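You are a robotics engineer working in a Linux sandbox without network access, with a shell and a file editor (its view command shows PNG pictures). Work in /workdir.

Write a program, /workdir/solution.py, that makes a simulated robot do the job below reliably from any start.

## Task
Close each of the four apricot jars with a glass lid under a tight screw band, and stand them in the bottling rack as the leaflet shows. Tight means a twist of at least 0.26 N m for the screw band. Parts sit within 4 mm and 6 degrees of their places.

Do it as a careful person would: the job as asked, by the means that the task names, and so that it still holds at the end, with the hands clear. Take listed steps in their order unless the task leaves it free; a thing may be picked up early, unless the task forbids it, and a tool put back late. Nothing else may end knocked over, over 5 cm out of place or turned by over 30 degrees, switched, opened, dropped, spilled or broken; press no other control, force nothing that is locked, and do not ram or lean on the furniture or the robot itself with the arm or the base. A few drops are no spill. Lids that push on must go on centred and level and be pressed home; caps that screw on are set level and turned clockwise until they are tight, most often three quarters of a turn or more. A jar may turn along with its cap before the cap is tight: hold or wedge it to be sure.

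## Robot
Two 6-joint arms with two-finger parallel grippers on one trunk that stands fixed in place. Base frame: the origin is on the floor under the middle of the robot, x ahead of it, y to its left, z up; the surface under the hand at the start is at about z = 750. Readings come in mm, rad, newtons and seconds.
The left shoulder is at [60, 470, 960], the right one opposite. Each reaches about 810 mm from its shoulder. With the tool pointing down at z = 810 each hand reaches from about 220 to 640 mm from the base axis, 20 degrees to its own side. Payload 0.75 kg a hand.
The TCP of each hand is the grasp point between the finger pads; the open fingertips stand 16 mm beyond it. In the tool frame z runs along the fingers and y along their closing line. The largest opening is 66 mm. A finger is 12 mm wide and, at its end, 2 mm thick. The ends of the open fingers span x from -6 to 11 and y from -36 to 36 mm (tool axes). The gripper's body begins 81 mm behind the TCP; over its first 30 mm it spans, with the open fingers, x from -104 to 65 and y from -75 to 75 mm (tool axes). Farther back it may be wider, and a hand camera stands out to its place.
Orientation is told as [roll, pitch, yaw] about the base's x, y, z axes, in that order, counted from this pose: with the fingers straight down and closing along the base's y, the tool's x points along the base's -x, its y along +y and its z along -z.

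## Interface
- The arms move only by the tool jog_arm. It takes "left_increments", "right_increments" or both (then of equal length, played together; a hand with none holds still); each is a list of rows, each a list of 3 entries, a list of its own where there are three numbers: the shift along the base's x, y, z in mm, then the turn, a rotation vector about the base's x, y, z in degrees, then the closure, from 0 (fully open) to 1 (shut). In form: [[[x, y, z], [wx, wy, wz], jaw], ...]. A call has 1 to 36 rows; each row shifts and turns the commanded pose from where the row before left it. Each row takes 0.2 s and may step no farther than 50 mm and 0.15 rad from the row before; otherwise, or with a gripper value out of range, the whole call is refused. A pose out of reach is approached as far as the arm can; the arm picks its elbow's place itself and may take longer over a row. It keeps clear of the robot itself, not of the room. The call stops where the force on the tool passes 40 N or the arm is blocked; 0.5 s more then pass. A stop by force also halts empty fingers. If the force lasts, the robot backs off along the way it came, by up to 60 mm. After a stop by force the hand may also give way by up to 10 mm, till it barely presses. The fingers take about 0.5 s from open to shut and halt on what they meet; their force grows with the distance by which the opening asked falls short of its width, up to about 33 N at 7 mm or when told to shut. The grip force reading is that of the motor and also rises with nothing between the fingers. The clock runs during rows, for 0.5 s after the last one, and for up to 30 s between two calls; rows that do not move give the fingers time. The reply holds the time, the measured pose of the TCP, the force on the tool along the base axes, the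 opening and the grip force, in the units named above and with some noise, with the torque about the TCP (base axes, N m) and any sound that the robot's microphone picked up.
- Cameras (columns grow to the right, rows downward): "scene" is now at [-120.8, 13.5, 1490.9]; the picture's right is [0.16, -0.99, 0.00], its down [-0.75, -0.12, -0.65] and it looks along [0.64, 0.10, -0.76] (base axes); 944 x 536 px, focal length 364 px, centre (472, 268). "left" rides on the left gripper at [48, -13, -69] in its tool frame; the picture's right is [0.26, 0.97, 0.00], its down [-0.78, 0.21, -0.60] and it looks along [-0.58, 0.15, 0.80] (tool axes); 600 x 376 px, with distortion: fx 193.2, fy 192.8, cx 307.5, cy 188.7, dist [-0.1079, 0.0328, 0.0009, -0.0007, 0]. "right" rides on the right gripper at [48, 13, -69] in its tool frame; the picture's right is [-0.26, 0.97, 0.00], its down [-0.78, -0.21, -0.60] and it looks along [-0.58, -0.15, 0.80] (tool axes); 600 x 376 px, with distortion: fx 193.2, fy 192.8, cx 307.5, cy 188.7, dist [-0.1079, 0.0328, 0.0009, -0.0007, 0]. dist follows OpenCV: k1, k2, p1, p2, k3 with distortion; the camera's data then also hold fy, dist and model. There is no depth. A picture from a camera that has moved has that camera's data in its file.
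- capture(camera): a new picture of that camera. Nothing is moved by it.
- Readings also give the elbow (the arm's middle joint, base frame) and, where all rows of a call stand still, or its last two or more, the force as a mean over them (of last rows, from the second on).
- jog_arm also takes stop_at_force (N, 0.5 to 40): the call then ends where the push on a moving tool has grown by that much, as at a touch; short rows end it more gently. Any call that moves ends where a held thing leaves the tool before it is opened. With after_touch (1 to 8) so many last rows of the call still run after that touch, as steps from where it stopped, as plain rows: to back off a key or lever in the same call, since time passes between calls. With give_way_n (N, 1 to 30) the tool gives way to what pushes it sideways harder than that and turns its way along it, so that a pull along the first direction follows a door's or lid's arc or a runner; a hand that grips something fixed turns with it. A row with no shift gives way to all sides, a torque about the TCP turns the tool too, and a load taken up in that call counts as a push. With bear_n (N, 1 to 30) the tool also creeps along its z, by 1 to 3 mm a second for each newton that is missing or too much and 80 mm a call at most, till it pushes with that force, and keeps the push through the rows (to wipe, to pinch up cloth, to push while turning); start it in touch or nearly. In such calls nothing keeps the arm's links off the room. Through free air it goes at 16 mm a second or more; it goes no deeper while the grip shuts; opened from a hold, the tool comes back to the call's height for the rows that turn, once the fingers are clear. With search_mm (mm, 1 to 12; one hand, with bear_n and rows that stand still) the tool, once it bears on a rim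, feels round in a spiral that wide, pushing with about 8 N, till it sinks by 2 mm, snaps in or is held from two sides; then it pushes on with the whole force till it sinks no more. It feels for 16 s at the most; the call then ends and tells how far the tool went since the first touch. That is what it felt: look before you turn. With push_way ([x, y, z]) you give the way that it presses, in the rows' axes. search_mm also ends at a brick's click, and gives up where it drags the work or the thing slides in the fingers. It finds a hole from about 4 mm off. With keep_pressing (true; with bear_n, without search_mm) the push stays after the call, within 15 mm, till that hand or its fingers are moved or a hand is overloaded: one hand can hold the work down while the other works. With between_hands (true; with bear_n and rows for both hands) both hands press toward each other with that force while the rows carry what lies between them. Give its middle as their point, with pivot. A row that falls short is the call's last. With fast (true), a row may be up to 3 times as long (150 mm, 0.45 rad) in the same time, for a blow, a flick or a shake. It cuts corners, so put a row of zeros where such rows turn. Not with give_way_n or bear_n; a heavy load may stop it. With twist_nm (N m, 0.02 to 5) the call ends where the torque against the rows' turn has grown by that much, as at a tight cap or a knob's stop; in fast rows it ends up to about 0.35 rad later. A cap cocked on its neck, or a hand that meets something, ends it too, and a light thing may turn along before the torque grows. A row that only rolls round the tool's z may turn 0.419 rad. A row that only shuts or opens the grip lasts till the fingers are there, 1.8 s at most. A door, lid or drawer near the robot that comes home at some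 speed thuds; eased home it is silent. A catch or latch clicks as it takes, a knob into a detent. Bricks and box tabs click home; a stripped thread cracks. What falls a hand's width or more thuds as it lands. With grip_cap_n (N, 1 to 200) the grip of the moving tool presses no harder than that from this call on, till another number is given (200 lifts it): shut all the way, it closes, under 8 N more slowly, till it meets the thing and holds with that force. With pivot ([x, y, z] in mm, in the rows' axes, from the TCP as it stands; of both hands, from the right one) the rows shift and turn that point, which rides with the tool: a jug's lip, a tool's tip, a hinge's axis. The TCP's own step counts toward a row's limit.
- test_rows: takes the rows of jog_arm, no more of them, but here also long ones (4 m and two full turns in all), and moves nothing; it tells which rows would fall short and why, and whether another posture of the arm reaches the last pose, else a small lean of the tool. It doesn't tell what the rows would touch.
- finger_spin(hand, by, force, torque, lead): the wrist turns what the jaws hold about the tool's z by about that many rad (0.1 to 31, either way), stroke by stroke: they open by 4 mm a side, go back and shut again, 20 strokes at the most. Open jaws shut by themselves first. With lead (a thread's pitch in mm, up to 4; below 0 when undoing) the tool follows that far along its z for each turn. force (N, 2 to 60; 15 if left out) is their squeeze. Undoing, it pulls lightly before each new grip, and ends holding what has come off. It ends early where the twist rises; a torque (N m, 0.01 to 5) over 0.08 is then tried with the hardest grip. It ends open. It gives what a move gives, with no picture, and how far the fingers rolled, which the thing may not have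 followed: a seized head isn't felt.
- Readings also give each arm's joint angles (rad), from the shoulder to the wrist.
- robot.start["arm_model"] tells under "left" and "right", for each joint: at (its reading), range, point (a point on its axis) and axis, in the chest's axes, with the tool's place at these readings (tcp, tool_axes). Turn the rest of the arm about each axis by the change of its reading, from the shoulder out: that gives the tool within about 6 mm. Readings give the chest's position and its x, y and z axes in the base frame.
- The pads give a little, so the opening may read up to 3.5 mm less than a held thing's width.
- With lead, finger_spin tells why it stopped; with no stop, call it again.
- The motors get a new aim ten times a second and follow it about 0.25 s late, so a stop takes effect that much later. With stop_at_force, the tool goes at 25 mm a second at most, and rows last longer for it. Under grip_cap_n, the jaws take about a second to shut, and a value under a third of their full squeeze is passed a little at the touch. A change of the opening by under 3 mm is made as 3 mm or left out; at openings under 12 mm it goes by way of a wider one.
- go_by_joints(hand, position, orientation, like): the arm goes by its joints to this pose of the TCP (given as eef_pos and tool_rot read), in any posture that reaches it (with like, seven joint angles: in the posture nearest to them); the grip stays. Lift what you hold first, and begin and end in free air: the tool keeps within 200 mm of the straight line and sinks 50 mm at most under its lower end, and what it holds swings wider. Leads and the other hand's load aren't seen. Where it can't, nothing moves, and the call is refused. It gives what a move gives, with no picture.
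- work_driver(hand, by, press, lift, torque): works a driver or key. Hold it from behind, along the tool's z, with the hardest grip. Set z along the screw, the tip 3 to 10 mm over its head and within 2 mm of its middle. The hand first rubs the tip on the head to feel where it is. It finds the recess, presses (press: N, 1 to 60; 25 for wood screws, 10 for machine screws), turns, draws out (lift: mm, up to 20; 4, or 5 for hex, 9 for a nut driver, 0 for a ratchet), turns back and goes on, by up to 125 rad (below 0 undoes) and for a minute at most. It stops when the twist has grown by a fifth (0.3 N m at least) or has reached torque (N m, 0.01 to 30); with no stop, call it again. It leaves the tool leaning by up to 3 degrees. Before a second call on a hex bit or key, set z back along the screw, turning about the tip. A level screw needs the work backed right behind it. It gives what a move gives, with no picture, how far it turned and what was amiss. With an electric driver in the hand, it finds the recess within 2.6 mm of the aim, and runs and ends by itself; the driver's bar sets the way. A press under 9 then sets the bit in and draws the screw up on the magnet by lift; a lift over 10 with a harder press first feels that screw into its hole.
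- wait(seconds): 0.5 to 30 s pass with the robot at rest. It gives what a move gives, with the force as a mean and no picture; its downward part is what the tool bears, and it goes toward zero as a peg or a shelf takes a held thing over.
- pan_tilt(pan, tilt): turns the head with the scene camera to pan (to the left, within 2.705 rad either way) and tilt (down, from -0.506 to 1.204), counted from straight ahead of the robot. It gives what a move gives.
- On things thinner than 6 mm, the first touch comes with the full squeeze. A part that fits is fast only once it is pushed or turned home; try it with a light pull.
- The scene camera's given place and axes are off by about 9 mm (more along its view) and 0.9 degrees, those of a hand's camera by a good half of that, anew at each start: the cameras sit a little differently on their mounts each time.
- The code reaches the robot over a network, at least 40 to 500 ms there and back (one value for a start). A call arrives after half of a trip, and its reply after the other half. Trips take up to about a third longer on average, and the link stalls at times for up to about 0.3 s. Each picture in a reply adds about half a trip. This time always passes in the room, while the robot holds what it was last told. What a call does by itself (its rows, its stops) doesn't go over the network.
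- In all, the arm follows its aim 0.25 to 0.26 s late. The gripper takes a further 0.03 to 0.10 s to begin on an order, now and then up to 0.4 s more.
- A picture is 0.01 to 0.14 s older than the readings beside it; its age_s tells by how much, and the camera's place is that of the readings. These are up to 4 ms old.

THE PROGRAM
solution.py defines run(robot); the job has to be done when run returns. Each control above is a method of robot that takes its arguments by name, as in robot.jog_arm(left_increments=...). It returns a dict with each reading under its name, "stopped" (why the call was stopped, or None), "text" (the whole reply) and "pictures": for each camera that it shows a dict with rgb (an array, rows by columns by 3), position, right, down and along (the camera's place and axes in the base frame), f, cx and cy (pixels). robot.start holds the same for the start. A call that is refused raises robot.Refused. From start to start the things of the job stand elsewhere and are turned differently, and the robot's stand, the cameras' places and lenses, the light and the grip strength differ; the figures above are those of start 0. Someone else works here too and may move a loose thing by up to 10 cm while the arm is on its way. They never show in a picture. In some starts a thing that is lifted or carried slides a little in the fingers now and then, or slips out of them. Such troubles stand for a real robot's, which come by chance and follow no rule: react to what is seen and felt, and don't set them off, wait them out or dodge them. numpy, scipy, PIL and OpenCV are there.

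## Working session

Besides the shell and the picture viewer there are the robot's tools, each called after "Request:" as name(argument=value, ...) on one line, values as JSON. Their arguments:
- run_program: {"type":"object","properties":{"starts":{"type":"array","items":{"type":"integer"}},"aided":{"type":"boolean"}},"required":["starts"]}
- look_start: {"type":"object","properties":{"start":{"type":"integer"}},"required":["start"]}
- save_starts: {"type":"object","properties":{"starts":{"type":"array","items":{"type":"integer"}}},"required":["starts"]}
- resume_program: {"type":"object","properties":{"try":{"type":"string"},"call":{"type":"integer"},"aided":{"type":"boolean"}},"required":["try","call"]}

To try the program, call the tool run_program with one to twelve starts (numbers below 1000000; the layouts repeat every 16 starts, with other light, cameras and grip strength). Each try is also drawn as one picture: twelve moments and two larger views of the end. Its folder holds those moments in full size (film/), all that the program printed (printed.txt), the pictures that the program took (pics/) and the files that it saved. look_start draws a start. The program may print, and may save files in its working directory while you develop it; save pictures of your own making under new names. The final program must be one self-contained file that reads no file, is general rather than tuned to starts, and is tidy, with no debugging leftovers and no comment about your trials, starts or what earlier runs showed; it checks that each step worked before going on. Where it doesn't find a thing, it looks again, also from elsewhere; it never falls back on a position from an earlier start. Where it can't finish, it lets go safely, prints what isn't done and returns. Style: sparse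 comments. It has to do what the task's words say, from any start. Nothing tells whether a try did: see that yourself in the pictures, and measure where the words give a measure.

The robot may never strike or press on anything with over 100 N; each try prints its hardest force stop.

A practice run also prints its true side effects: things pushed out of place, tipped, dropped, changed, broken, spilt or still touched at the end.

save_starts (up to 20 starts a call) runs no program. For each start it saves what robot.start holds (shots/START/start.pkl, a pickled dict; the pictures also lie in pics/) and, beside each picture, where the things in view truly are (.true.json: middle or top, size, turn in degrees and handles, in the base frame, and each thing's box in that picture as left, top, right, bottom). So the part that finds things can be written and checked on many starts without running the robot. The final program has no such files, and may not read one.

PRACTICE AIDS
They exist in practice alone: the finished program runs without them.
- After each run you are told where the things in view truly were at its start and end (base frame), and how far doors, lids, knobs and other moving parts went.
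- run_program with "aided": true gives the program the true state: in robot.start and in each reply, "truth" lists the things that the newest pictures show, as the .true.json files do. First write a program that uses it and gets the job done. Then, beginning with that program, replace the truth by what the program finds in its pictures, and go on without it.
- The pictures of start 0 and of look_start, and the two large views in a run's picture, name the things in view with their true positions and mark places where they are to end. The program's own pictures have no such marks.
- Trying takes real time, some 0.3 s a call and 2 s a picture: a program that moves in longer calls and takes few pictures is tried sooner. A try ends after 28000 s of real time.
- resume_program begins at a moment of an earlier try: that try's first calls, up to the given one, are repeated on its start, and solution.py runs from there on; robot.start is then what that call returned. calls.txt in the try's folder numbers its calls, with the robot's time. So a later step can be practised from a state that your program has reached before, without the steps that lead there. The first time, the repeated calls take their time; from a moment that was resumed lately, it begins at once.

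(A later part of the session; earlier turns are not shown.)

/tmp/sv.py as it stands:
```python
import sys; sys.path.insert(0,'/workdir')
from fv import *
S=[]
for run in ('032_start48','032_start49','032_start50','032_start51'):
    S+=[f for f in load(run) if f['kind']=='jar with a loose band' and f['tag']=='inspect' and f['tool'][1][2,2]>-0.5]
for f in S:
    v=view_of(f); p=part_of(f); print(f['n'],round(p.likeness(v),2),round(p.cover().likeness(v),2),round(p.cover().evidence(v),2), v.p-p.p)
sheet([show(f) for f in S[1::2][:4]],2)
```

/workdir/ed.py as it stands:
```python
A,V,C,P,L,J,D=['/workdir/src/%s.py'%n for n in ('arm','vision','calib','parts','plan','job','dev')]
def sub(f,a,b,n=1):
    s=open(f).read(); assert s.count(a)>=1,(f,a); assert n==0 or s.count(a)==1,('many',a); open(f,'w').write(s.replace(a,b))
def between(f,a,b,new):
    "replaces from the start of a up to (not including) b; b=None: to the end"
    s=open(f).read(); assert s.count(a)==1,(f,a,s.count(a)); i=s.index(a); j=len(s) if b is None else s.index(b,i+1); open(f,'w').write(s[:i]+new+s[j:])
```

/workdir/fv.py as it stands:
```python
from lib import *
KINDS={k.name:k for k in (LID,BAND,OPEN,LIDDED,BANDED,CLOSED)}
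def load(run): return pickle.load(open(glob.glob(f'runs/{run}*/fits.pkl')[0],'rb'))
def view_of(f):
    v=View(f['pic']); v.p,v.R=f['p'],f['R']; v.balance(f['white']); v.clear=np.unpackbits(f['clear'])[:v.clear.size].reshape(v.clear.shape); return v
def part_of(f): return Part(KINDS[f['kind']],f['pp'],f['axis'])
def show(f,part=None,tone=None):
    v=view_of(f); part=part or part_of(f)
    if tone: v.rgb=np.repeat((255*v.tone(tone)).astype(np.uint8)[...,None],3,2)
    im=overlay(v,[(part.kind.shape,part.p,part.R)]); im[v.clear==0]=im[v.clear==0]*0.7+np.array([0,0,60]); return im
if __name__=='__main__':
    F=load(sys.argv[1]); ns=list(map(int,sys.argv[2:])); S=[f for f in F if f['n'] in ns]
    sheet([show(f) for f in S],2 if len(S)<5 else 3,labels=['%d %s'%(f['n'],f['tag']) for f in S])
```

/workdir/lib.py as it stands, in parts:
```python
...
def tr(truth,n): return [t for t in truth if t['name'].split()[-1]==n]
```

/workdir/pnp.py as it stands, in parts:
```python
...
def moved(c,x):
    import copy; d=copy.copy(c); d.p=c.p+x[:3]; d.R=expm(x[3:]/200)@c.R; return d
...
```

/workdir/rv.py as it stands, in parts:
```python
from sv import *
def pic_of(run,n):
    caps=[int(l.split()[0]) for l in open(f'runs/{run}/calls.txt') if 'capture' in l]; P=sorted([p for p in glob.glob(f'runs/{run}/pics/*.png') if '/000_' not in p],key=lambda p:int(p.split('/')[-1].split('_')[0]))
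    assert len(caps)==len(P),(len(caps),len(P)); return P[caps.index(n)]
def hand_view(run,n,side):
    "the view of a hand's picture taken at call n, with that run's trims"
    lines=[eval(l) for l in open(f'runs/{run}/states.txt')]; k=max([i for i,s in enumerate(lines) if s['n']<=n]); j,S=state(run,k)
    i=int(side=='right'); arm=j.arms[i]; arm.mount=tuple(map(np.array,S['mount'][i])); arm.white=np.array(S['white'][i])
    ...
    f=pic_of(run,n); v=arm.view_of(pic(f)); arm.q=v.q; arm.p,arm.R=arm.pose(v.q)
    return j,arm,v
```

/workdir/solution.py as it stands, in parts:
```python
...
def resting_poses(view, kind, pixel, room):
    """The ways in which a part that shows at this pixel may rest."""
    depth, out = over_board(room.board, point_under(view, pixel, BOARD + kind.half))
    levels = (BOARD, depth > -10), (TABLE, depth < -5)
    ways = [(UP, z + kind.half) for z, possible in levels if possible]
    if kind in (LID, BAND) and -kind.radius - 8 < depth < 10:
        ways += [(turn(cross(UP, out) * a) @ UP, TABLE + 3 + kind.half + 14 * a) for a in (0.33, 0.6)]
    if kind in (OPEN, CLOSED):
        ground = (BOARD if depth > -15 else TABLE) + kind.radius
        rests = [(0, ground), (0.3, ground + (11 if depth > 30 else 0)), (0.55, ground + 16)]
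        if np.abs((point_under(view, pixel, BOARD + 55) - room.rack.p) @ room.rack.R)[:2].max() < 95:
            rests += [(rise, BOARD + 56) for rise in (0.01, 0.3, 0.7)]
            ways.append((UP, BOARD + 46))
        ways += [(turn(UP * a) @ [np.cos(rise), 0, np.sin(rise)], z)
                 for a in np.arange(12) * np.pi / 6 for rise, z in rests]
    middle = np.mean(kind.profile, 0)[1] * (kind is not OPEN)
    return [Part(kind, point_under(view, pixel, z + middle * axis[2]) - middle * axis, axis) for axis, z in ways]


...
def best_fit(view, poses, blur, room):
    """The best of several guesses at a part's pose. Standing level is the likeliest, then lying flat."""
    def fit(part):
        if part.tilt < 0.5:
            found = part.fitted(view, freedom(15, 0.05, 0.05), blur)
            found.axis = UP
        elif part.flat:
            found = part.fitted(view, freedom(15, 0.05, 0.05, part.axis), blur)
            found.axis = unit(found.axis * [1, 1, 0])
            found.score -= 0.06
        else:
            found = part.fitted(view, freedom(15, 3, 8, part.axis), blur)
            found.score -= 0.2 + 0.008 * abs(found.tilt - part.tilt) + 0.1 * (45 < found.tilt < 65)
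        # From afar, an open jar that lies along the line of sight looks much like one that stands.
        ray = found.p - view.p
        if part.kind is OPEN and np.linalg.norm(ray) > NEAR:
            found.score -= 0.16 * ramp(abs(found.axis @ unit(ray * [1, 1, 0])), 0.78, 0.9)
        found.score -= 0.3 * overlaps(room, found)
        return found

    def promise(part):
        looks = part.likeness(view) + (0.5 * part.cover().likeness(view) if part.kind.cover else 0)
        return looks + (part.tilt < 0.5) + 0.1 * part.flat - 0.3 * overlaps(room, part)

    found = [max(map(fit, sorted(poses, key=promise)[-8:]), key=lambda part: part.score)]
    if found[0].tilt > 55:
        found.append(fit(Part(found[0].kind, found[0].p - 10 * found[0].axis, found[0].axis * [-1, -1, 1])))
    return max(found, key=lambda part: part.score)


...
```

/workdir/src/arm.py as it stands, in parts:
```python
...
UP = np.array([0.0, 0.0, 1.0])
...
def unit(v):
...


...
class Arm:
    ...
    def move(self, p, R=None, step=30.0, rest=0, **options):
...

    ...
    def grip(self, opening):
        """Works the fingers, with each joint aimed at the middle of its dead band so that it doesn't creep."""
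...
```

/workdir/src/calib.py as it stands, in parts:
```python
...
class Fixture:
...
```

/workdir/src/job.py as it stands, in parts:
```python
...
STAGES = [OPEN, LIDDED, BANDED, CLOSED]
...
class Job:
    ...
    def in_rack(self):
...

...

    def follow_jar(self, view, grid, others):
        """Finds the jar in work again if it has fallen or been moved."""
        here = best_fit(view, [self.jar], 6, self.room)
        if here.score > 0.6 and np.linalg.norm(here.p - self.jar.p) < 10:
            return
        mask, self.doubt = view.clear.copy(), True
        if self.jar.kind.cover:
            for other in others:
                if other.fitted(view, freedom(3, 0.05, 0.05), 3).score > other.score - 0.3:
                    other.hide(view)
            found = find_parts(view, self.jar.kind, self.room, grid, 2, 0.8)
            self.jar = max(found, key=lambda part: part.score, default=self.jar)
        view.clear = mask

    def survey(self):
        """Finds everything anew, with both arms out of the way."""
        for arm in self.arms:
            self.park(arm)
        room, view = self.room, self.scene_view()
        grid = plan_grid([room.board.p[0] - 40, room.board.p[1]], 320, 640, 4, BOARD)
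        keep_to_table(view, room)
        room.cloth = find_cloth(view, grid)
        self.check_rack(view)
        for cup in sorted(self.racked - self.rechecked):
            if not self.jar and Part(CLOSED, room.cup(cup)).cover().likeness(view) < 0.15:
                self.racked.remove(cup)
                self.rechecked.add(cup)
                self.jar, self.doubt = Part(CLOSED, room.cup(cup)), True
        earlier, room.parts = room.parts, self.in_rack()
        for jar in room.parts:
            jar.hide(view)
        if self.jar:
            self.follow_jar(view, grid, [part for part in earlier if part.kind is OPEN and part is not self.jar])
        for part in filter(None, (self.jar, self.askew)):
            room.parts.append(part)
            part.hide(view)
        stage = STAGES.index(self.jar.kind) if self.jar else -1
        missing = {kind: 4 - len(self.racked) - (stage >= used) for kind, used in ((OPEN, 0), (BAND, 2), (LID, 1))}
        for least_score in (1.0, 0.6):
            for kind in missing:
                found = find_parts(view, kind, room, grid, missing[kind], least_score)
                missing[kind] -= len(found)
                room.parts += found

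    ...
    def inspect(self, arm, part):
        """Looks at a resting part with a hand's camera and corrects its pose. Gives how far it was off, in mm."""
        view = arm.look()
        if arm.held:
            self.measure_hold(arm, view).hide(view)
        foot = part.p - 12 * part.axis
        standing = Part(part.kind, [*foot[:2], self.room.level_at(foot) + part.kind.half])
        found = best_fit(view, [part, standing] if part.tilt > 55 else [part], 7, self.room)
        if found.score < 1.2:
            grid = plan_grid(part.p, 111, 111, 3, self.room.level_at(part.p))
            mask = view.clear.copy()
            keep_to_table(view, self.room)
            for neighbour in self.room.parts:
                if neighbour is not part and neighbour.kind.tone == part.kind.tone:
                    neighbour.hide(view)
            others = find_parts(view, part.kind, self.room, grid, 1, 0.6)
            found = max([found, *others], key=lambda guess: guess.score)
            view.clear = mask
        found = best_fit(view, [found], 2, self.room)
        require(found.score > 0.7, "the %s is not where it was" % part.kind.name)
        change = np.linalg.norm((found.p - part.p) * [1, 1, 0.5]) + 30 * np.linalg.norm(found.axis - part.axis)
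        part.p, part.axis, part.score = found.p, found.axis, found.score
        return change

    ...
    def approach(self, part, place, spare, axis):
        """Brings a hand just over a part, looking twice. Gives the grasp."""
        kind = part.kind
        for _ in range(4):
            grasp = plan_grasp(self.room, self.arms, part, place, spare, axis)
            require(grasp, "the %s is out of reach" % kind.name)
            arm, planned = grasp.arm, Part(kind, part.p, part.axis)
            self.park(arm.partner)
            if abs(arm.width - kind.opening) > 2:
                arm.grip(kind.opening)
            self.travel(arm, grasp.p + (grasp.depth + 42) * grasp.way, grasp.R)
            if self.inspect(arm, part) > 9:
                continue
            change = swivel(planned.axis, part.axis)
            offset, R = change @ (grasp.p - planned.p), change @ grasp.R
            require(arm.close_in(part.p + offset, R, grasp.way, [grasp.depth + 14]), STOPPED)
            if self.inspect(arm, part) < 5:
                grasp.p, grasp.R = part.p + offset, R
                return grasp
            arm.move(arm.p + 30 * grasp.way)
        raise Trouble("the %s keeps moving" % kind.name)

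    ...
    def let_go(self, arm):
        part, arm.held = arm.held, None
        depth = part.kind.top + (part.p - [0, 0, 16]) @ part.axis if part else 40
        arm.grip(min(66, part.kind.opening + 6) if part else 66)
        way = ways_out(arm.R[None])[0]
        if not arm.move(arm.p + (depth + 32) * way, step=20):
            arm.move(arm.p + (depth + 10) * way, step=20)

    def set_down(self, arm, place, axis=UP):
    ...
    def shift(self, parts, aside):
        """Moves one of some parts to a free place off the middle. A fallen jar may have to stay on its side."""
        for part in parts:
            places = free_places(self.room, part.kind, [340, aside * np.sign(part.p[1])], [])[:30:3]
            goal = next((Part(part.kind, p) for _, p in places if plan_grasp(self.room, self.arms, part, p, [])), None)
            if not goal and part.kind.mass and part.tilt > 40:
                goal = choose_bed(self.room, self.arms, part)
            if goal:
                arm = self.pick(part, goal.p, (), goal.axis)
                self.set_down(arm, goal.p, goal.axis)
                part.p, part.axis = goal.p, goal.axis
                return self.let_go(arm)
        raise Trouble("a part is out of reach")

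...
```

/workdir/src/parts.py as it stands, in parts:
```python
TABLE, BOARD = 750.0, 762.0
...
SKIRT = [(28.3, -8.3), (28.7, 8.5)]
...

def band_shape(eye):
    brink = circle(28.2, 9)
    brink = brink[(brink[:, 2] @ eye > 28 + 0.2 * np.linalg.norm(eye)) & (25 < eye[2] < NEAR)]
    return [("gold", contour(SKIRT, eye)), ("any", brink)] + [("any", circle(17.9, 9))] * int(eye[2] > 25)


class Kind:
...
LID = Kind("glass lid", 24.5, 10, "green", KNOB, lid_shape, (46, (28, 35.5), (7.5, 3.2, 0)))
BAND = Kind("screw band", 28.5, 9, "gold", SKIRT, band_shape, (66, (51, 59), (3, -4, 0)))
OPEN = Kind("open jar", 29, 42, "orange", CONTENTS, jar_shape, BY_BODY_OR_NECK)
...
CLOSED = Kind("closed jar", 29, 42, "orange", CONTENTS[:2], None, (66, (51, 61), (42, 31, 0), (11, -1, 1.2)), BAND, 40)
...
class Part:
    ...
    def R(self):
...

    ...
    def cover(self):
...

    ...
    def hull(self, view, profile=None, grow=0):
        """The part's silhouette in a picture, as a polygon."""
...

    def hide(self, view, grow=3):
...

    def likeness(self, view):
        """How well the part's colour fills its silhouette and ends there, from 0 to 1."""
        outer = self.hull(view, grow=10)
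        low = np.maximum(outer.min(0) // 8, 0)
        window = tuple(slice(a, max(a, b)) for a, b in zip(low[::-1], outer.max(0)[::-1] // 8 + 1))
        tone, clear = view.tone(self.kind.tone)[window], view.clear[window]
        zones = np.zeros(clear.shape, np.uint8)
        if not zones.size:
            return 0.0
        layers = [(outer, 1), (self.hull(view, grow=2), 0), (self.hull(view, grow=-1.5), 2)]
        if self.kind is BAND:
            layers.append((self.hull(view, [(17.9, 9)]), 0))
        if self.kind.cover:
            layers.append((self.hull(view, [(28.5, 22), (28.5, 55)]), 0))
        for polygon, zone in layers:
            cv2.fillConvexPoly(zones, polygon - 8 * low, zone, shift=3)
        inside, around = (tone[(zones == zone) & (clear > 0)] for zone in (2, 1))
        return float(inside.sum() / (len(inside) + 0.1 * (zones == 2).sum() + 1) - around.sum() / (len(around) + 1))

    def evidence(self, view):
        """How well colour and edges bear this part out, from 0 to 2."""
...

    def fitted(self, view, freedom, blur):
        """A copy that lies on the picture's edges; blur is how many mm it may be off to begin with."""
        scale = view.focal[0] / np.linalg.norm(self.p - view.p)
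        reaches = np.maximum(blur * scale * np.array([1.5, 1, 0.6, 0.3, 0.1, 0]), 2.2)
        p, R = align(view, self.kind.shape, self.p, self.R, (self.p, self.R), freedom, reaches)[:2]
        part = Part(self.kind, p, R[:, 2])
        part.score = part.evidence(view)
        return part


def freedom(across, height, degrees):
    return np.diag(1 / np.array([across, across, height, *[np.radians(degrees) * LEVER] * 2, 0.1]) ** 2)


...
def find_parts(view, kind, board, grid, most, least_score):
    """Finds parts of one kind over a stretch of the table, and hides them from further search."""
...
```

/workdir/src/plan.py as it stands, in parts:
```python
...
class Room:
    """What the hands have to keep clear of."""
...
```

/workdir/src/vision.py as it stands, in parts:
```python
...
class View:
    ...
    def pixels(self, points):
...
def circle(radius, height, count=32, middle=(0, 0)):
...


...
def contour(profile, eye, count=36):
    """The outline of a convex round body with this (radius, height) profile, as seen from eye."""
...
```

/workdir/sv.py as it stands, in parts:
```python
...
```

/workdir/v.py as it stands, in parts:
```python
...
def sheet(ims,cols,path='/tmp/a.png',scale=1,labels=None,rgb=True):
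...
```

```bash
cd /workdir && grep -a -A22 "LANDED" runs/055_start160/log.txt | cut -c1-170 | head -24; echo; grep -a -A16 "LANDED" runs/055_start166/log.txt | cut -c1-170 | sed -n 2,17p; grep -a "^ 3[6-9][0-9] \|^ 4[0-4][0-9] " runs/055_start166/log.txt | cut -c1-200 | head -30; echo; grep -a -A7 "#281 !! shift" runs/055_start173/log.txt | cut -c1-170; echo;  grep -a -B4 -A6 "#82 !!" runs/055_start162/log.txt | cut -c1-220;  grep -a -B8 -A3 "#585 !!" runs/055_start162/log.txt | cut -c1-170
```

```text
 177 #105 !! LANDED [([492, 302, 804], 0), ([262, -18, 779], 90), ([420, 106, 804], 0), ([434, -220, 804], 0)]
 177 #105 !! shift
 177 #105 pick open jar [271.8 -15.4 792. ] T0 s0.99 jar err [ 5.8  1.2 13. ] T90 y90
 185 #108   inspect r open jar [266.1 -16.6 779. ] T90 s1.36 jar err [ 0.1 -0.  -0. ] T90 y90 change 51.2
 185 #108 !! TROUBLE in approach the open jar is out of reach
 185 #108 hands off
 196 #114 survey j(424,107)1.2 j(437,-219)1.2 j(493,304)1.3 b(688,-203,T23)1.5 b(671,-328)1.6 b(382,275)1.5 b(584,272)1.4 l(401,-310)1.7 l(504,-310)1.6 l(441,185)1.5 l(52
 196 #114 !! shift
 196 #114 pick open jar [271.4 -15.3 792. ] T0 s0.98 jar err [ 5.4  1.3 13. ] T90 y90
 203 #117   inspect r open jar [270.8 -16.8 779. ] T90 s1.21 jar err [ 4.8 -0.2 -0. ] T90 y90 change 49.1
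 203 #117 !! TROUBLE in approach the open jar is out of reach
 203 #117 hands off
 215 #123 survey j(437,-219)1.2 j(424,107)1.2 j(493,304)1.3 b(688,-202,T23)1.5 b(671,-328)1.6 b(382,275)1.5 b(584,272)1.4 l(401,-310)1.6 l(504,-310)1.6 l(522,139)1.6 l(44
 215 #123 !! shift
 215 #123 pick open jar [272.  -15.4 792. ] T0 s1.00 jar err [ 6.   1.3 13. ] T90 y90
 222 #126   inspect r open jar [271.1 -16.8 779. ] T90 s1.23 jar err [ 5.1 -0.2 -0. ] T90 y90 change 49.2
 222 #126 !! TROUBLE in approach the open jar is out of reach
 222 #126 hands off
 234 #132 survey j(423,107)1.2 j(437,-219)1.2 j(493,304)1.3 b(688,-203,T23)1.5 b(671,-328)1.6 b(383,275)1.5 b(584,272)1.4 l(401,-310)1.6 l(504,-310)1.6 l(522,139)1.6 l(44
 234 #132 !! shift
 234 #132 pick open jar [272.  -15.2 792. ] T0 s0.99 jar err [ 6.   1.4 13. ] T90 y90
 241 #135   inspect r open jar [270.8 -16.9 779. ] T90 s1.20 jar err [ 4.8 -0.3 -0. ] T90 y90 change 49.3
 241 #135 !! TROUBLE in approach the open jar is out of reach

 335 #239 review
 340 #242   inspect l closed jar [421.   -2.1 791. ] T90 s1.23 jar err [-0.8 -2.3  1. ] T90 y-3 change 5.5
 340 #242 reviewed closed jar [421.   -2.1 791. ] T90 s1.23 jar err [-0.8 -2.3  1. ] T90 y-3
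 344 #245 survey J(420,-2,T90)1.2 j(538,299)1.5 j(637,-336)1.4 j(653,-474)1.5 b(679,-205,T25)1.3 b(550,-514)1.6 b(576,167)1.3 l(380,-384)1.6 l(578,81)1.5 l(503,-21)1.6  r
 344 #245 pick closed jar [421.   -2.1 791. ] T90 s1.23 jar err [-0.8 -2.3  1. ] T90 y-3
 351 #248   inspect l closed jar [420.5  -0.9 791. ] T90 s1.26 jar err [-1.3 -1.1  1. ] T90 y-3 change 1.5
 354 #250   inspect l closed jar [420.9  -1.1 791. ] T90 s1.17 jar err [-0.8 -1.3  1. ] T90 y-3 change 0.7
 361 #254   closed in l miss [ 0.4 -1.  -0.1] lag [ 0.2 -0.5  0.9] lean 37
 362 #255   grip l 56.5 [420.5  10.3 795.3]
 364 #257   hold l w56.5 [-7.1  0.1  8.5] [47.4 -0.7] closed jar [420.7   0.2 825. ] T90 s1.00 jar err [-1.1 -1.1  2. ] T90 y-3
 365 #258    refused go_by_joints it found no way there; nothing moved
 369 #261    refused go_by_joints it found no way there; nothing moved
 370 #262    refused go_by_joints it found no way there; nothing moved
 370 #262 !! TROUBLE in travel the arm was stopped
 370 #262 hands off
 372 #264   hold l w56.5 [-6.9  0.   8.3] [47.4 -0.7] closed jar [379.9   9.  848.7] T74 s0.97 jar err [-0.9  0.5  1.7] T74 y-161
 361 #254   closed in l miss [ 0.4 -1.  -0.1] lag [ 0.2 -0.5  0.9] lean 37
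 362 #255   grip l 56.5 [420.5  10.3 795.3]
 364 #257   hold l w56.5 [-7.1  0.1  8.5] [47.4 -0.7] closed jar [420.7   0.2 825. ] T90 s1.00 jar err [-1.1 -1.1  2. ] T90 y-3
 365 #258    refused go_by_joints it found no way there; nothing moved
 369 #261    refused go_by_joints it found no way there; nothing moved
 370 #262    refused go_by_joints it found no way there; nothing moved
 370 #262 !! TROUBLE in travel the arm was stopped
 370 #262 hands off
 372 #264   hold l w56.5 [-6.9  0.   8.3] [47.4 -0.7] closed jar [379.9   9.  848.7] T74 s0.97 jar err [-0.9  0.5  1.7] T74 y-161
 379 #270   hold l w56.5 [-6.8  0.   8.4] [47.4 -0.7] closed jar [320.7 201.6 846.9] T0 s1.09 jar err [-1.4  1.7  0.9] T0 y98
 384 #273   lowered l -2 miss [ 0.3 -1.   2.9] lag [ 0.5  1.  -2.7] lean 56
 385 #274   NO LINE left [322.7 197.  803.8] [353.  169.7 880.3] [ 44.3  58.2  62.2   3.5 116.3  -2.3]
 385 #274   NO LINE left [322.7 197.  803.8] [345.3 176.6 860.9] [ 44.3  58.2  62.2   3.5 116.3  -2.3]
 388 #277 survey J(320,198)0.0<BAD e69 T90> j(538,300)1.6 j(637,-336)1.4 j(653,-474)1.5 b(679,-205,T24)1.4 b(550,-514)1.7 b(583,166)1.4 l(380,-384)1.6 l(503,-21)1.6 l(578,81)1.5 DOUBT racked []
 388 #277 review
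 394 #280   inspect l closed jar [370.  245.8 779. ] T90 s0.83 jar err [-1.4  1.2  1. ] T90 y132 change 110.9
 394 #280 reviewed closed jar [370.  245.8 779. ] T90 s0.83 jar err [-1.4  1.2  1. ] T90 y132
 397 #283 survey J(369,245,T90)0.8 j(538,300)1.5 j(637,-335)1.4 j(653,-474)1.5 b(679,-205,T24)1.4 b(550,-514)1.6 b(583,166)1.4 l(380,-383)1.6 l(503,-21)1.6 l(578,81)1.5  racked []
 397 #283 pick closed jar [370.  245.8 779. ] T90 s0.83 jar err [-1.4  1.2  1. ] T90 y132
 404 #286   inspect l closed jar [369.5 245.6 779. ] T90 s1.16 jar err [-1.9  1.   1. ] T90 y132 change 0.5
 407 #288   inspect l closed jar [369.7 245.5 779. ] T90 s1.03 jar err [-1.7  0.9  1. ] T90 y132 change 0.3
 414 #292   closed in l miss [ 0.1 -0.9 -0.1] lag [ 0.3 -0.4  0.2] lean 28
 416 #293   grip l 56.6 [378.1 252.9 779.6]
 417 #295   hold l w56.6 [9.9 0.5 5.5] [-51.5   0.4] closed jar [368.9 245.6 813.5] T90 s0.79 jar err [-2.6  1.   0.5] T90 y132
 425 #301   hold l w56.6 [9.9 0.5 5.5] [-51.5   0.4] closed jar [319.7  19.7 845. ] T1 s0.00 jar err [-1.2  0.8  2. ] T1 y7
 429 #304   lowered l -2 miss [ 0.5 -2.1  4.4] lag [ 0.6 -0.5 -0.4] lean 64
 433 #307   inspect l closed jar [324.7  14.7 792. ] T0 s1.07 jar err [ 2.8 -2.2  0. ] T0 y7 change 7.1
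 439 #311 survey J(324,14)1.1 j(538,300)1.5 j(637,-336)1.4 j(653,-474)1.5 b(679,-205,T24)1.4 b(550,-514)1.7 b(583,166)1.4 l(380,-383)1.6 l(578,81)1.5 l(503,-21)1.6  racked []
 439 #311 pick closed jar [324.7  14.7 792. ] T0 s1.07 jar err [ 2.8 -2.2  0. ] T0 y7
 443 #314   inspect r closed jar [323.3  18.4 792. ] T0 s1.38 jar err [1.4 1.5 0. ] T0 y7 change 4.0

 429 #281 !! shift
 429 #281 pick closed jar [248.6 -85.7 779. ] T90 s1.26 jar err [0.  2.1 1. ] T90 y61
 444 #284 !! TROUBLE in inspect the closed jar is not where it was
 444 #284 hands off
 454 #290 survey J(248,-85,T90)1.3 j(382,-266)1.5 j(428,193)1.2 j(395,486,T90)1.0 b(419,308)1.6 b(668,-179)1.6 b(566,-107)1.6 l(499,-282)1.7 l(659,-98)1.5 l(613,465)1.5 D
 454 #290 review
 459 #293   inspect l closed jar [248.7 -85.8 779. ] T90 s1.25 jar err [0.1 1.9 1. ] T90 y61 change 0.3
 459 #293 reviewed closed jar [248.7 -85.8 779. ] T90 s1.25 jar err [0.1 1.9 1. ] T90 y61

  89 #78 prepared [array([  2.4,  -1. ,   1.5, -10.9,   2.5,   7. ,   1.4,  -1.2,  -4.5,  -1.2,  -0.2,   0.9]), array([  2.3,  -0. ,  -0.5,  -2.7,  -1.8, -17. ,  12.1,   3.2,  -4.2,  -0.7,   0.9,   0.6])] [-1.5  4.3  0. 
  89 #79 survey j(614,390)1.3 j(659,126)1.3 j(374,327)1.2 b(420,528,T22)1.4 b(577,475)1.5 b(510,-191)1.5 b(402,-207)1.6 l(378,439)1.6 l(527,399)1.6 l(598,-173)1.6 l(385,-7)1.5 j(557,-86)0.9  racked []
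  89 #79 pick open jar [659.7 126.4 804. ] T0 s1.30 jar err [ 0.1 -0.9 -0. ] T0 y64
 108 #82   inspect l open jar [688.1 116.1 791. ] T90 s0.95 jar err [ 28.5 -11.2 -13. ] T0 y64 change 73.3
 108 #82 !! TROUBLE in approach the open jar is out of reach
 108 #82 hands off
 114 #86 survey j(614,390)1.3 j(659,126)1.3 j(374,327)1.2 b(420,528,T21)1.5 b(577,475)1.4 b(510,-191)1.5 b(402,-207)1.6 l(378,439)1.7 l(527,399)1.6 l(598,-173)1.6 l(385,-7)1.6 j(557,-85)1.0 DOUBT racked []
 114 #86 pick open jar [659.8 126.2 804. ] T0 s1.30 jar err [ 0.2 -1.  -0. ] T0 y64
 122 #89   inspect l open jar [661.6 126.3 804. ] T0 s0.94 jar err [ 2. -1.  0.] T0 y64 change 1.8
 125 #91   inspect l open jar [662.7 126.2 804. ] T0 s0.89 jar err [ 3.1 -1.1  0. ] T0 y64 change 1.1
 132 #95   closed in l miss [ 0.7 -0.7  0.5] lag [-0.8  0.3 -1.5] lean 40
 841 #566 survey J(547,99)0.0 J(548,189)0.0 j(321,57)1.3 b(420,528,T21)1.5 b(577,475)1.5 l(400,-27)1.6 l(598,-173)1.6 j(557,-86)0.9  racked ['0.84/0.77', '0.92/0.75']
 841 #566 pick glass lid [400.  -27.6 772. ] T0 s1.58 lid err [-1.6 -0.1 -0. ] T0 y-49
 851 #571   inspect l glass lid [402.4 -28.1 772. ] T0 s1.52 lid err [ 0.7 -0.6  0. ] T0 y-49 change 2.4
 854 #573   inspect l glass lid [402.6 -27.7 772. ] T0 s1.41 lid err [ 0.9 -0.2  0. ] T0 y-49 change 0.4
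 858 #576   closed in l miss [-4.3 -1.4 -3.1] lag [3.3 2.1 0.5] lean 8
 860 #577   grip l 36.1 [399.2 -30.3 788.9]
 864 #580   grip l 38.2 [401.3 -32.9 795.2]
 868 #583   grip l 39.9 [404.1 -36.3 803.8]
 870 #585 !! TROUBLE in pick the fingers missed the glass lid
 870 #585 hands off
 875 #588 Enough() [('run', 1916), ('run', 1824), ('work', 1814), ('hands_off', 1795), ('park', 1252), ('travel', 1244), ('_drop_swing', 1937)]
 875 #588 end
```

```bash
cd /workdir && cat > t.py <<'EOF'
from rv import *
M=pickle.load(open('runs/055_start162/moves.pkl','rb'))
for m in M:
    if 572<=m['n']<=585 and m['side']=='left': print(m['n'],'%.1f'%m['t'],np.degrees(m['q']).round(1),np.degrees(m['aim']-m['q']).round(1),m['w'],m['F'],m['T'])
ims=[cv2.imread(pic_of('055_start162',n))[...,::-1] for n in (571,573)]
ims+=[cv2.resize(cv2.imread(sorted(glob.glob('runs/055_start162/film/*.png'))[-1])[...,::-1],(600,376))]
ims+=[cv2.imread(pic_of('055_start173',284))[...,::-1]]
sheet(ims,2)
EOF
python3 t.py; cat v.py | head -20; sed -n '570,586p' runs/055_start162/calls.txt | cut -c1-200
```

```text
572 854.0 [55.2 56.7 45.3  2.2 69.1  4.1] [-0.2 -0.2 -0.9  0.1 -0.2 -0.1] 46.0 [-4.9, 7.3, 1.2] [0.15, 0.16, -0.01]
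574 856.3 [55.  57.9 45.7  2.3 67.6  3.8] [-0.2 -0.3 -0.4  0.1 -0.  -0.1] 46.0 [2.1, -2.1, 2.8] [0.18, 0.14, 0.02]
575 857.5 [54.9 58.7 44.5  2.4 67.8  3.8] [-0.1 -0.5 -0.3 -0.1 -0.4 -0.1] 46.0 [-2.0, 2.9, 1.8] [0.15, 0.07, 0.02]
576 858.7 [55.3 58.8 46.4  2.5 65.9  3.9] [-0.3 -0.4 -0.5 -0.3  0.3  0.1] 46.2 [2.6, -6.6, 3.0] [0.16, 0.14, -0.01]
577 860.2 [55.3 58.8 46.4  2.5 65.8  3.9] [-0.  -1.8 -0.4  0.   0.1 -0. ] 36.1 [6.4, -8.9, 0.8] [0.19, 0.12, -0.02]
578 861.6 [55.4 58.8 46.4  2.4 65.6  4. ] [-0.  -1.8 -0.4  0.1  0.2 -0.1] 46.2 [4.7, -8.0, -0.4] [0.19, 0.12, 0.04]
579 862.8 [55.4 58.8 45.3  2.4 66.5  4. ] [-0.  -3.3  0.3  0.2 -0.5 -0.1] 46.2 [6.3, -8.4, -2.4] [0.14, 0.07, -0.02]
580 864.3 [55.4 58.7 45.4  2.3 66.4  4. ] [-0.  -1.7 -0.5  0.   0.1 -0. ] 38.2 [-0.1, 0.6, 0.5] [0.1, 0.11, 0.03]
581 865.5 [55.3 58.6 45.6  2.4 66.1  3.9] [ 0.  -1.7 -0.6 -0.1  0.3  0.1] 46.2 [1.2, -1.5, -0.8] [0.02, 0.05, 0.0]
582 866.7 [55.3 58.7 44.3  2.4 66.9  3.9] [ 0.1 -3.4  0.4 -0.1 -0.4  0.1] 46.2 [8.6, -12.9, -2.2] [0.19, 0.06, -0.02]
583 868.1 [55.3 58.6 44.   2.4 67.1  4. ] [-0.  -1.8 -0.1  0.  -0.2 -0. ] 39.9 [0.9, -2.2, -0.6] [0.12, 0.04, 0.02]
584 869.6 [55.3 58.6 43.9  2.5 67.1  3.9] [ 0.  -1.8 -0.3 -0.1 -0.1  0.1] 46.0 [2.6, -2.6, -0.2] [0.13, 0.11, 0.01]
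585 870.8 [55.3 58.6 42.8  2.5 68.   3.9] [ 0.  -3.3  0.2 -0.1 -0.5  0. ] 46.0 [2.2, -3.4, -3.0] [-0.02, -0.01, -0.02]
import cv2,numpy as np
def sheet(ims,cols,path='/tmp/a.png',scale=1,labels=None,rgb=True):
    out=[]
    for i,im in enumerate(ims):
        im=np.ascontiguousarray(im[...,::-1] if rgb else im)
        if scale!=1: im=cv2.resize(im,None,fx=scale,fy=scale,interpolation=cv2.INTER_CUBIC if scale>1 else cv2.INTER_AREA)
        else: im=im.copy()
        cv2.putText(im,str(labels[i] if labels is not None else i),(5,18),0,0.6,(0,255,255),2); out.append(im)
    while len(out)%cols: out.append(np.zeros_like(out[0]))
    cv2.imwrite(path,np.vstack([np.hstack(out[i:i+cols]) for i in range(0,len(out),cols)]))
570 851.5 s jog_arm
571 851.9 s capture
572 854.0 s jog_arm
573 854.4 s capture
574 856.3 s jog_arm
575 857.5 s jog_arm
576 858.7 s jog_arm
577 860.2 s jog_arm
578 861.6 s jog_arm
579 862.8 s jog_arm
580 864.3 s jog_arm
581 865.5 s jog_arm
582 866.7 s jog_arm
583 868.1 s jog_arm
584 869.6 s jog_arm
585 870.8 s jog_arm
586 872.0 s wait
```

View /tmp/a.png

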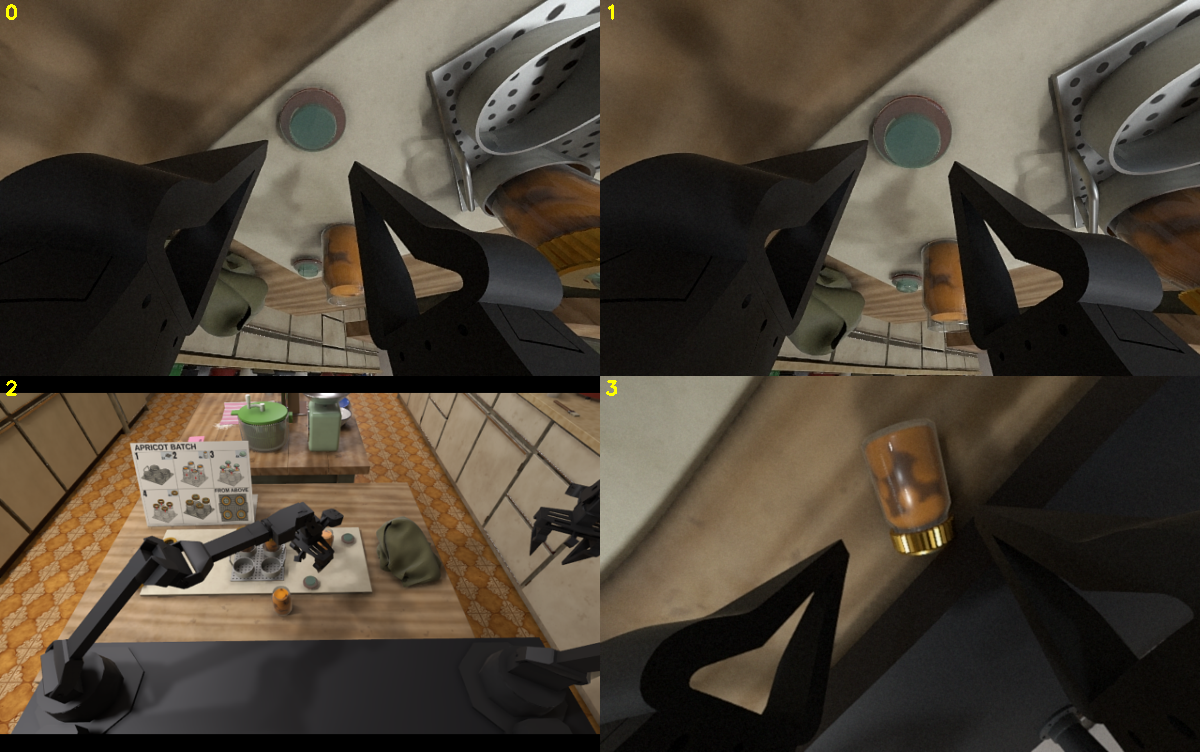

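```bash
cd /workdir && cat > t.py <<'EOF'
from fv import *
def truth_part(f,S):
    s=[x for x in S if x['n']<=f['n']][-1]; room=Room(*[Fixture(sh,x[0],np.array(x[1])) for sh,x in zip((board_shape,rack_shape),s['fx'])]); room.span=s['span']
    W=lambda t: room.board.p+room.board.R@(np.array(t['centre'])-s['B'])
    c=[(W(t),unit(W(b)-W(t))) for t in tr(f['truth'],'jar') for b in tr(f['truth'],'band') if 36<np.linalg.norm(W(b)-W(t))<43]
    return room,Part(CLOSED,*min(c,key=lambda x:np.linalg.norm(x[0]-f['pp'])))
ims=[];lab=[]
for run,n in (('055_start173',284),('055_start168',240),('055_start172',269),('055_start167',505),('055_start174',510),('055_start163',305)):
    S=[eval(l) for l in open(f'runs/{run}/states.txt')]; f=min(load(run),key=lambda f:abs(f['n']-n)); room,T=truth_part(f,S); v=view_of(f)
    g=T.fitted(v,freedom(15,3,8,T.axis),3); c=g.cover()
    print(run,f['n'],'T%.0f'%T.tilt,'rack local',(T.p-room.rack.p)@room.rack.R,T.axis@room.rack.R,'dist %.0f'%np.linalg.norm(v.p-T.p),'e',g.p-T.p,'score %.2f like %.2f cover ev %.2f like %.2f'%(g.score,g.likeness(v),c.evidence(v),c.likeness(v)))
    ims.append(show(f,g)); lab.append(run[-3:])
    if n==284: f2=f; g2=g
sheet(ims,2,labels=lab)
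u=np.int32(view_of(f2).pixels(g2.p)); cv2.imwrite('/tmp/b.png',cv2.resize(np.hstack([show(f2,g2,t)[u[1]-80:u[1]+100,u[0]-80:u[0]+80] for t in (None,'gold','orange')])[...,::-1],None,fx=2.5,fy=2.5))
EOF
python3 t.py; grep -n "def tone" -A28 src/vision.py
```

```text
055_start173 284 T90 rack local [-261.82 -127.79   16.  ] [-0.86  0.51  0.  ] dist 170 e [ 1.05 -0.99  3.63] score 0.70 like 0.53 cover ev 0.61 like 0.40
055_start168 240 T109 rack local [31.35 29.13 57.  ] [ 0.62  0.72 -0.32] dist 182 e [ 1.25 -1.82  0.53] score 0.67 like 0.31 cover ev 0.68 like 0.33
055_start172 269 T118 rack local [27.72 30.83 58.  ] [ 0.67  0.57 -0.47] dist 201 e [-0.94  0.75  2.18] score 0.44 like 0.89 cover ev 0.10 like 0.05
055_start167 505 T0 rack local [ 6.11 46.16 73.  ] [ 0. -0.  1.] dist 150 e [-0.95  1.27  0.09] score 1.29 like 0.21 cover ev 1.50 like 0.73
055_start174 510 T23 rack local [-3.73  2.28 66.  ] [ 0.28 -0.28  0.92] dist 174 e [3.39 2.2  0.67] score 1.25 like 0.53 cover ev 1.30 like 0.70
055_start163 304 T60 rack local [-1.44  9.45 51.  ] [-0.53  0.68  0.5 ] dist 163 e [ 0.84  1.29 -0.78] score 1.28 like -0.01 cover ev 1.51 like 0.88
54:    def tone(self, name):
55-        if name not in self.tones:
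56-            self.tones[name] = TONES[name](*cv2.split(self.raw - np.float32(self.white))).astype(np.float32)
57-        return self.tones[name]
58-
59-    def pixels(self, points):
60-        local = (points - self.p) @ self.R
61-        xy = local[..., :2] / np.maximum(local[..., 2:], 1e-3)
62-        xy = xy * np.minimum(1, 4 / (np.linalg.norm(xy, axis=-1, keepdims=True) + 1e-9))
63-        x, y, rr = xy[..., 0], xy[..., 1], (xy ** 2).sum(-1)
64-        k1, k2, p1, p2, k3 = self.lens
65-        gain = 1 + rr * (k1 + rr * (k2 + rr * k3))
66-        return self.middle + self.focal * np.stack([x * gain + 2 * p1 * x * y + p2 * (rr + 2 * x * x),
67-                                                    y * gain + 2 * p2 * x * y + p1 * (rr + 2 * y * y)], -1)
68-
69-    def at(self, image, pixels):
70-        grid = np.clip(pixels, -9, 9999).astype(np.float32)
71-        return cv2.remap(image, grid if grid.ndim == 3 else grid[None], None, cv2.INTER_LINEAR)
72-
73-    def edges(self, outline, tone, reach):
74-        """For outline points (point, tangent, outward): pixels to the edge, its strength, and pixels per mm."""
75-        points, along, outward = outline.transpose(1, 0, 2)
76-        spot = self.pixels(points)
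77-        slope = np.stack([self.pixels(points + 0.1 * e) - spot for e in np.eye(3)], -1) * 10
78-        tangent = unit(np.einsum("nij,nj->ni", slope, along))
79-        normal = tangent[:, ::-1] * [1, -1]
80-        gain = np.einsum("ni,nij->nj", normal, slope)
81-        side = np.where((gain * outward).sum(1) < 0, -1, 1)[:, None]
82-        normal, gain = normal * side, gain * side
```

View /tmp/a.png

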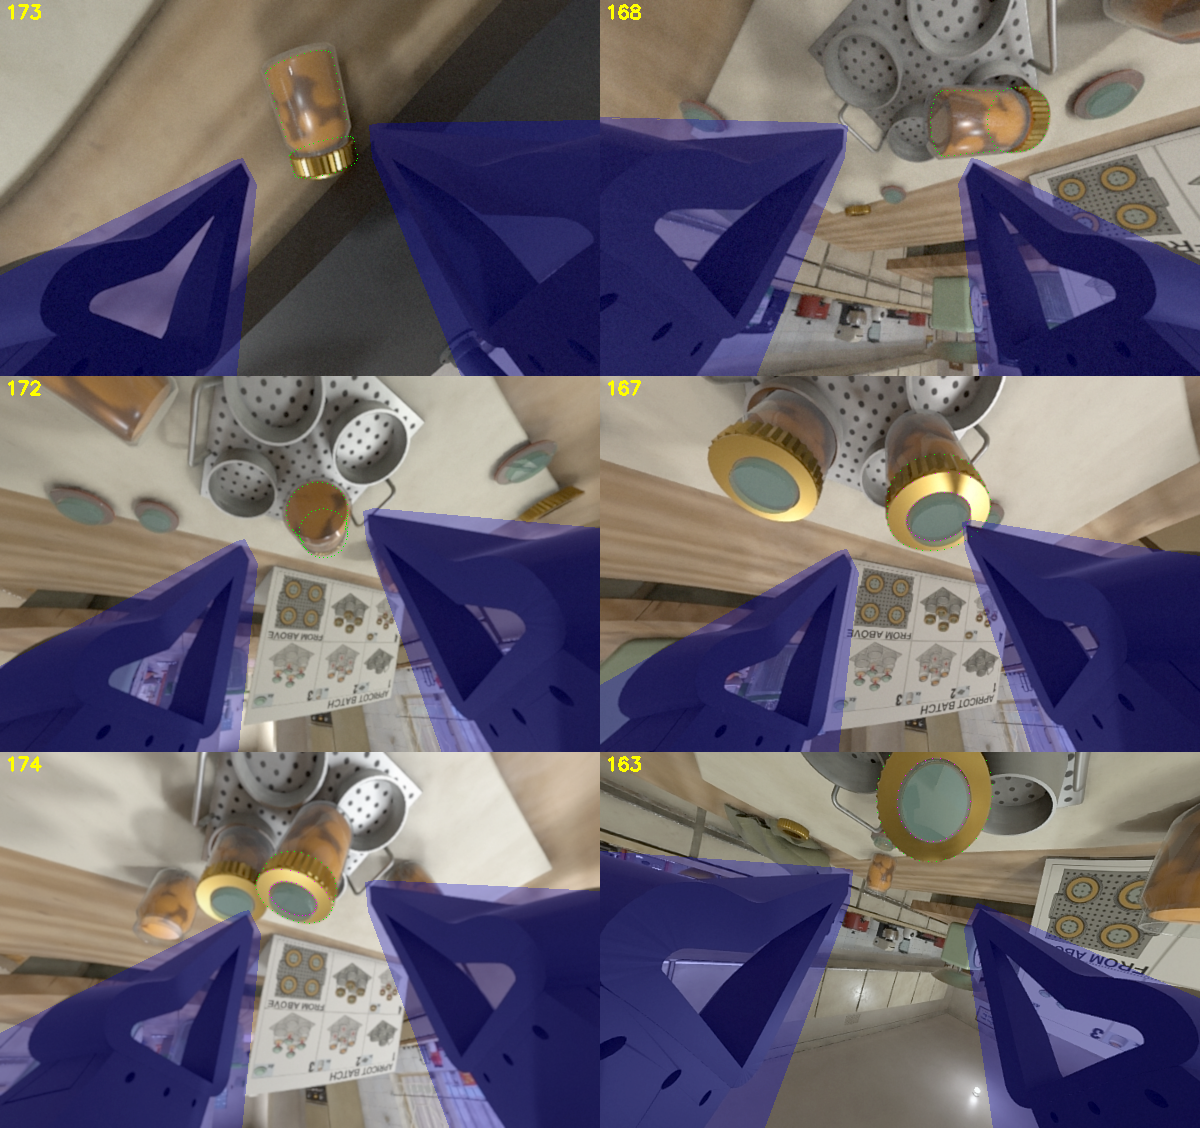

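View /tmp/b.png

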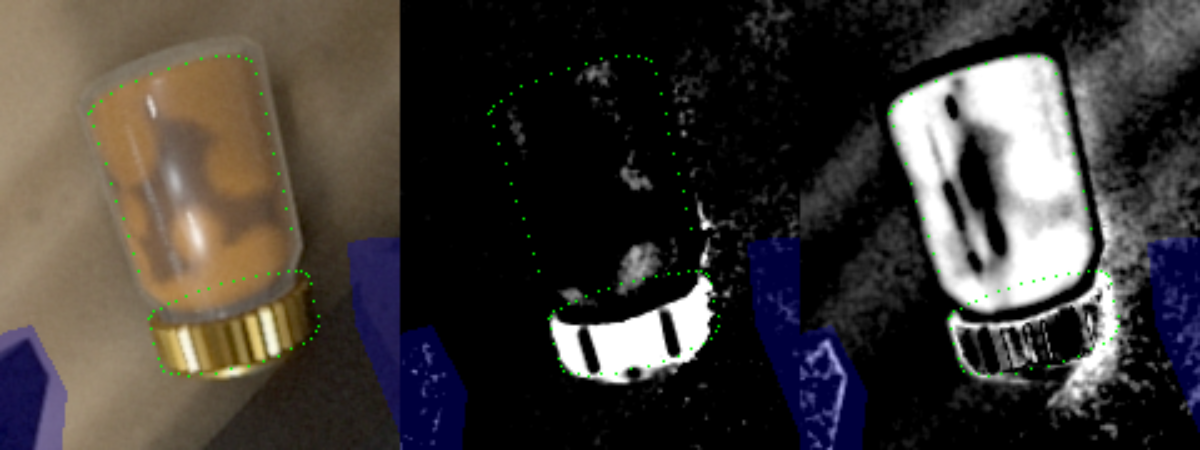

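```bash
cd /workdir && grep -n "^def circle" -A26 src/vision.py && cat > e.py <<'EOF'
from ed import *
sub(P,'''def band_shape(eye):
''','''def band_shape(eye):
    if eye[2] < -12:
        skirt, hem = contour(SKIRT, eye), circle(*SKIRT[0])
        hem[:, 2] = -UP
        return [("gold", skirt[skirt[:, 0, 2] > -8]), ("gold", hem[hem[:, 0] @ (eye * [1, 1, 0]) > 28 ** 2])]
''')
sub(P,'''            layers.append((self.hull(view, [(17.9, 9)]), 0))
''','''            hole = (17.9, 9) if (view.p - self.p) @ self.axis > -12 else (27, -9)
            layers.append((self.hull(view, [hole]), 0))
''')
sub(P,'''            rests += [(rise, BOARD + 56) for rise in (0.01, 0.3, 0.7)]
            ways.append((UP, BOARD + 46))
''','''            rests += [(rise, BOARD + 56) for rise in (-0.35, 0.01, 0.3, 0.7)] + [(1.17, BOARD + 66)]
            ways += [(UP, BOARD + 46), (UP, BOARD + 73)]
''')
sub(P,"sorted(poses, key=promise)[-8:]","sorted(poses, key=promise)[-9:]")
between(J,'    def follow_jar(self','    def survey(self)','''    def follow_jar(self, view, grid, others):
        """Finds the jar in work again if it has fallen or been moved."""
        if self.jar.stays(view):
            return
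        mask, self.doubt = view.clear.copy(), True
        if self.jar.kind.cover:
            for other in others:
                if other.stays(view, other.score - 0.3):
                    other.hide(view)
            found = find_parts(view, self.jar.kind, self.room, grid, 2, 0.8)
            self.jar = max(found, key=lambda part: part.score, default=self.jar)
        view.clear = mask

''')
between(J,'        earlier, room.parts = room.parts','        for least_score in','''        open_jars = [part for part in room.parts if part.kind is OPEN and part is not self.jar]
        room.parts = self.in_rack()
        for jar in room.parts:
            jar.hide(view)
        if self.jar:
            self.follow_jar(view, grid, open_jars)
        fallen = [jar for jar in open_jars if jar.tilt > 55 and jar.stays(view, 0.8)]
        for part in filter(None, (self.jar, self.askew, *fallen)):
            room.parts.append(part)
            part.hide(view)
        stage = STAGES.index(self.jar.kind) if self.jar else -1
        missing = {kind: 4 - len(self.racked) - (stage >= used) for kind, used in ((OPEN, 0), (BAND, 2), (LID, 1))}
        missing[OPEN] -= len(fallen)
''')
sub(P,'''        part.score = part.evidence(view)
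        return part
''','''        part.score = part.evidence(view)
        return part

    def stays(self, view, least_score=0.6):
        here = self.fitted(view, freedom(15, 0.05, 0.05, self.axis), 6)
        return here.score > least_score and np.linalg.norm(here.p - self.p) < 10
''')
sub(J,"found = max([found, *others], key=lambda guess: guess.score)","found = max([found, *others], key=lambda guess: guess.score - 0.2 * (guess.tilt > part.tilt + 55))")
sub(J,'''            arm.grip(kind.opening)
            arm.move(arm.p + 2.5 * part.axis, rest=2)''','''            arm.grip(kind.opening + 5)
            arm.move(arm.p + 2.5 * part.axis, rest=2)''')
sub(J,'''        if not arm.move(arm.p + (depth + 32) * way, step=20):
            arm.move(arm.p + (depth + 10) * way, step=20)
''','''        for shift in ((depth + 32) * way, (depth + 10) * way, 50 * UP):
            if arm.move(arm.p + shift, step=20):
                break
''')
sub(J,'''                part.p, part.axis = goal.p, goal.axis
''','''                part.p, part.axis = goal.p, goal.axis
                self.room.parts.append(part)
''')
EOF
python3 e.py; python3 t.py
```

```text
109:def circle(radius, height, count=32, middle=(0, 0)):
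110-    angle = (np.arange(count) + 0.5) * 2 * np.pi / count
111-    out = np.stack([np.cos(angle), np.sin(angle), 0 * angle], 1)
112-    return np.stack([radius * out + [*middle, height], cross(UP, out), out], 1)
113-
114-
115-def stroke(a, b, outward, count):
116-    a, b = np.asarray(a, float), np.asarray(b, float)
117-    points = a + (np.arange(count)[:, None] + 0.5) / count * (b - a)
118-    return np.stack(np.broadcast_arrays(points, unit(b - a), np.asarray(outward, float)), 1)
119-
120-
121-def slab(half_x, half_y, top, eye, spacing):
122-    """The top edges of a flat box: those whose side face shows from eye, and the others."""
123-    parts = [np.zeros((0, 3, 3))], [np.zeros((0, 3, 3))]
124-    for out, half, length in (([1, 0, 0], half_x, half_y), ([-1, 0, 0], half_x, half_y),
125-                              ([0, 1, 0], half_y, half_x), ([0, -1, 0], half_y, half_x)):
126-        out = np.array(out, float)
127-        middle, along = half * out + UP * top, cross(UP, out) * length
128-        parts[int(eye @ out < half)].append(stroke(middle - along, middle + along, out, int(2 * length / spacing)))
129-    return np.vstack(parts[0]), np.vstack(parts[1])
130-
131-
132-def contour(profile, eye, count=36):
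133-    """The outline of a convex round body with this (radius, height) profile, as seen from eye."""
134-    profile = np.array([(0, profile[0][1]), *profile, (0, profile[-1][1])], float)
135-    normals = unit(np.diff(profile, axis=0)[:, ::-1] * [1, -1])
055_start173 284 T90 rack local [-261.82 -127.79   16.  ] [-0.86  0.51  0.  ] dist 170 e [ 1.66 -1.44  3.2 ] score 1.01 like 0.53 cover ev 1.00 like 0.65
055_start168 240 T109 rack local [31.35 29.13 57.  ] [ 0.62  0.72 -0.32] dist 182 e [ 1.31 -2.48  0.14] score 1.25 like 0.30 cover ev 1.41 like 0.82
055_start172 269 T118 rack local [27.72 30.83 58.  ] [ 0.67  0.57 -0.47] dist 201 e [-1.65 -0.62  1.32] score 0.30 like 0.90 cover ev -0.07 like -0.07
055_start167 505 T0 rack local [ 6.11 46.16 73.  ] [ 0. -0.  1.] dist 150 e [-0.95  1.27  0.09] score 1.29 like 0.21 cover ev 1.50 like 0.73
055_start174 510 T23 rack local [-3.73  2.28 66.  ] [ 0.28 -0.28  0.92] dist 174 e [3.39 2.2  0.67] score 1.25 like 0.53 cover ev 1.30 like 0.70
055_start163 304 T60 rack local [-1.44  9.45 51.  ] [-0.53  0.68  0.5 ] dist 163 e [ 0.84  1.29 -0.78] score 1.28 like -0.01 cover ev 1.51 like 0.88
```

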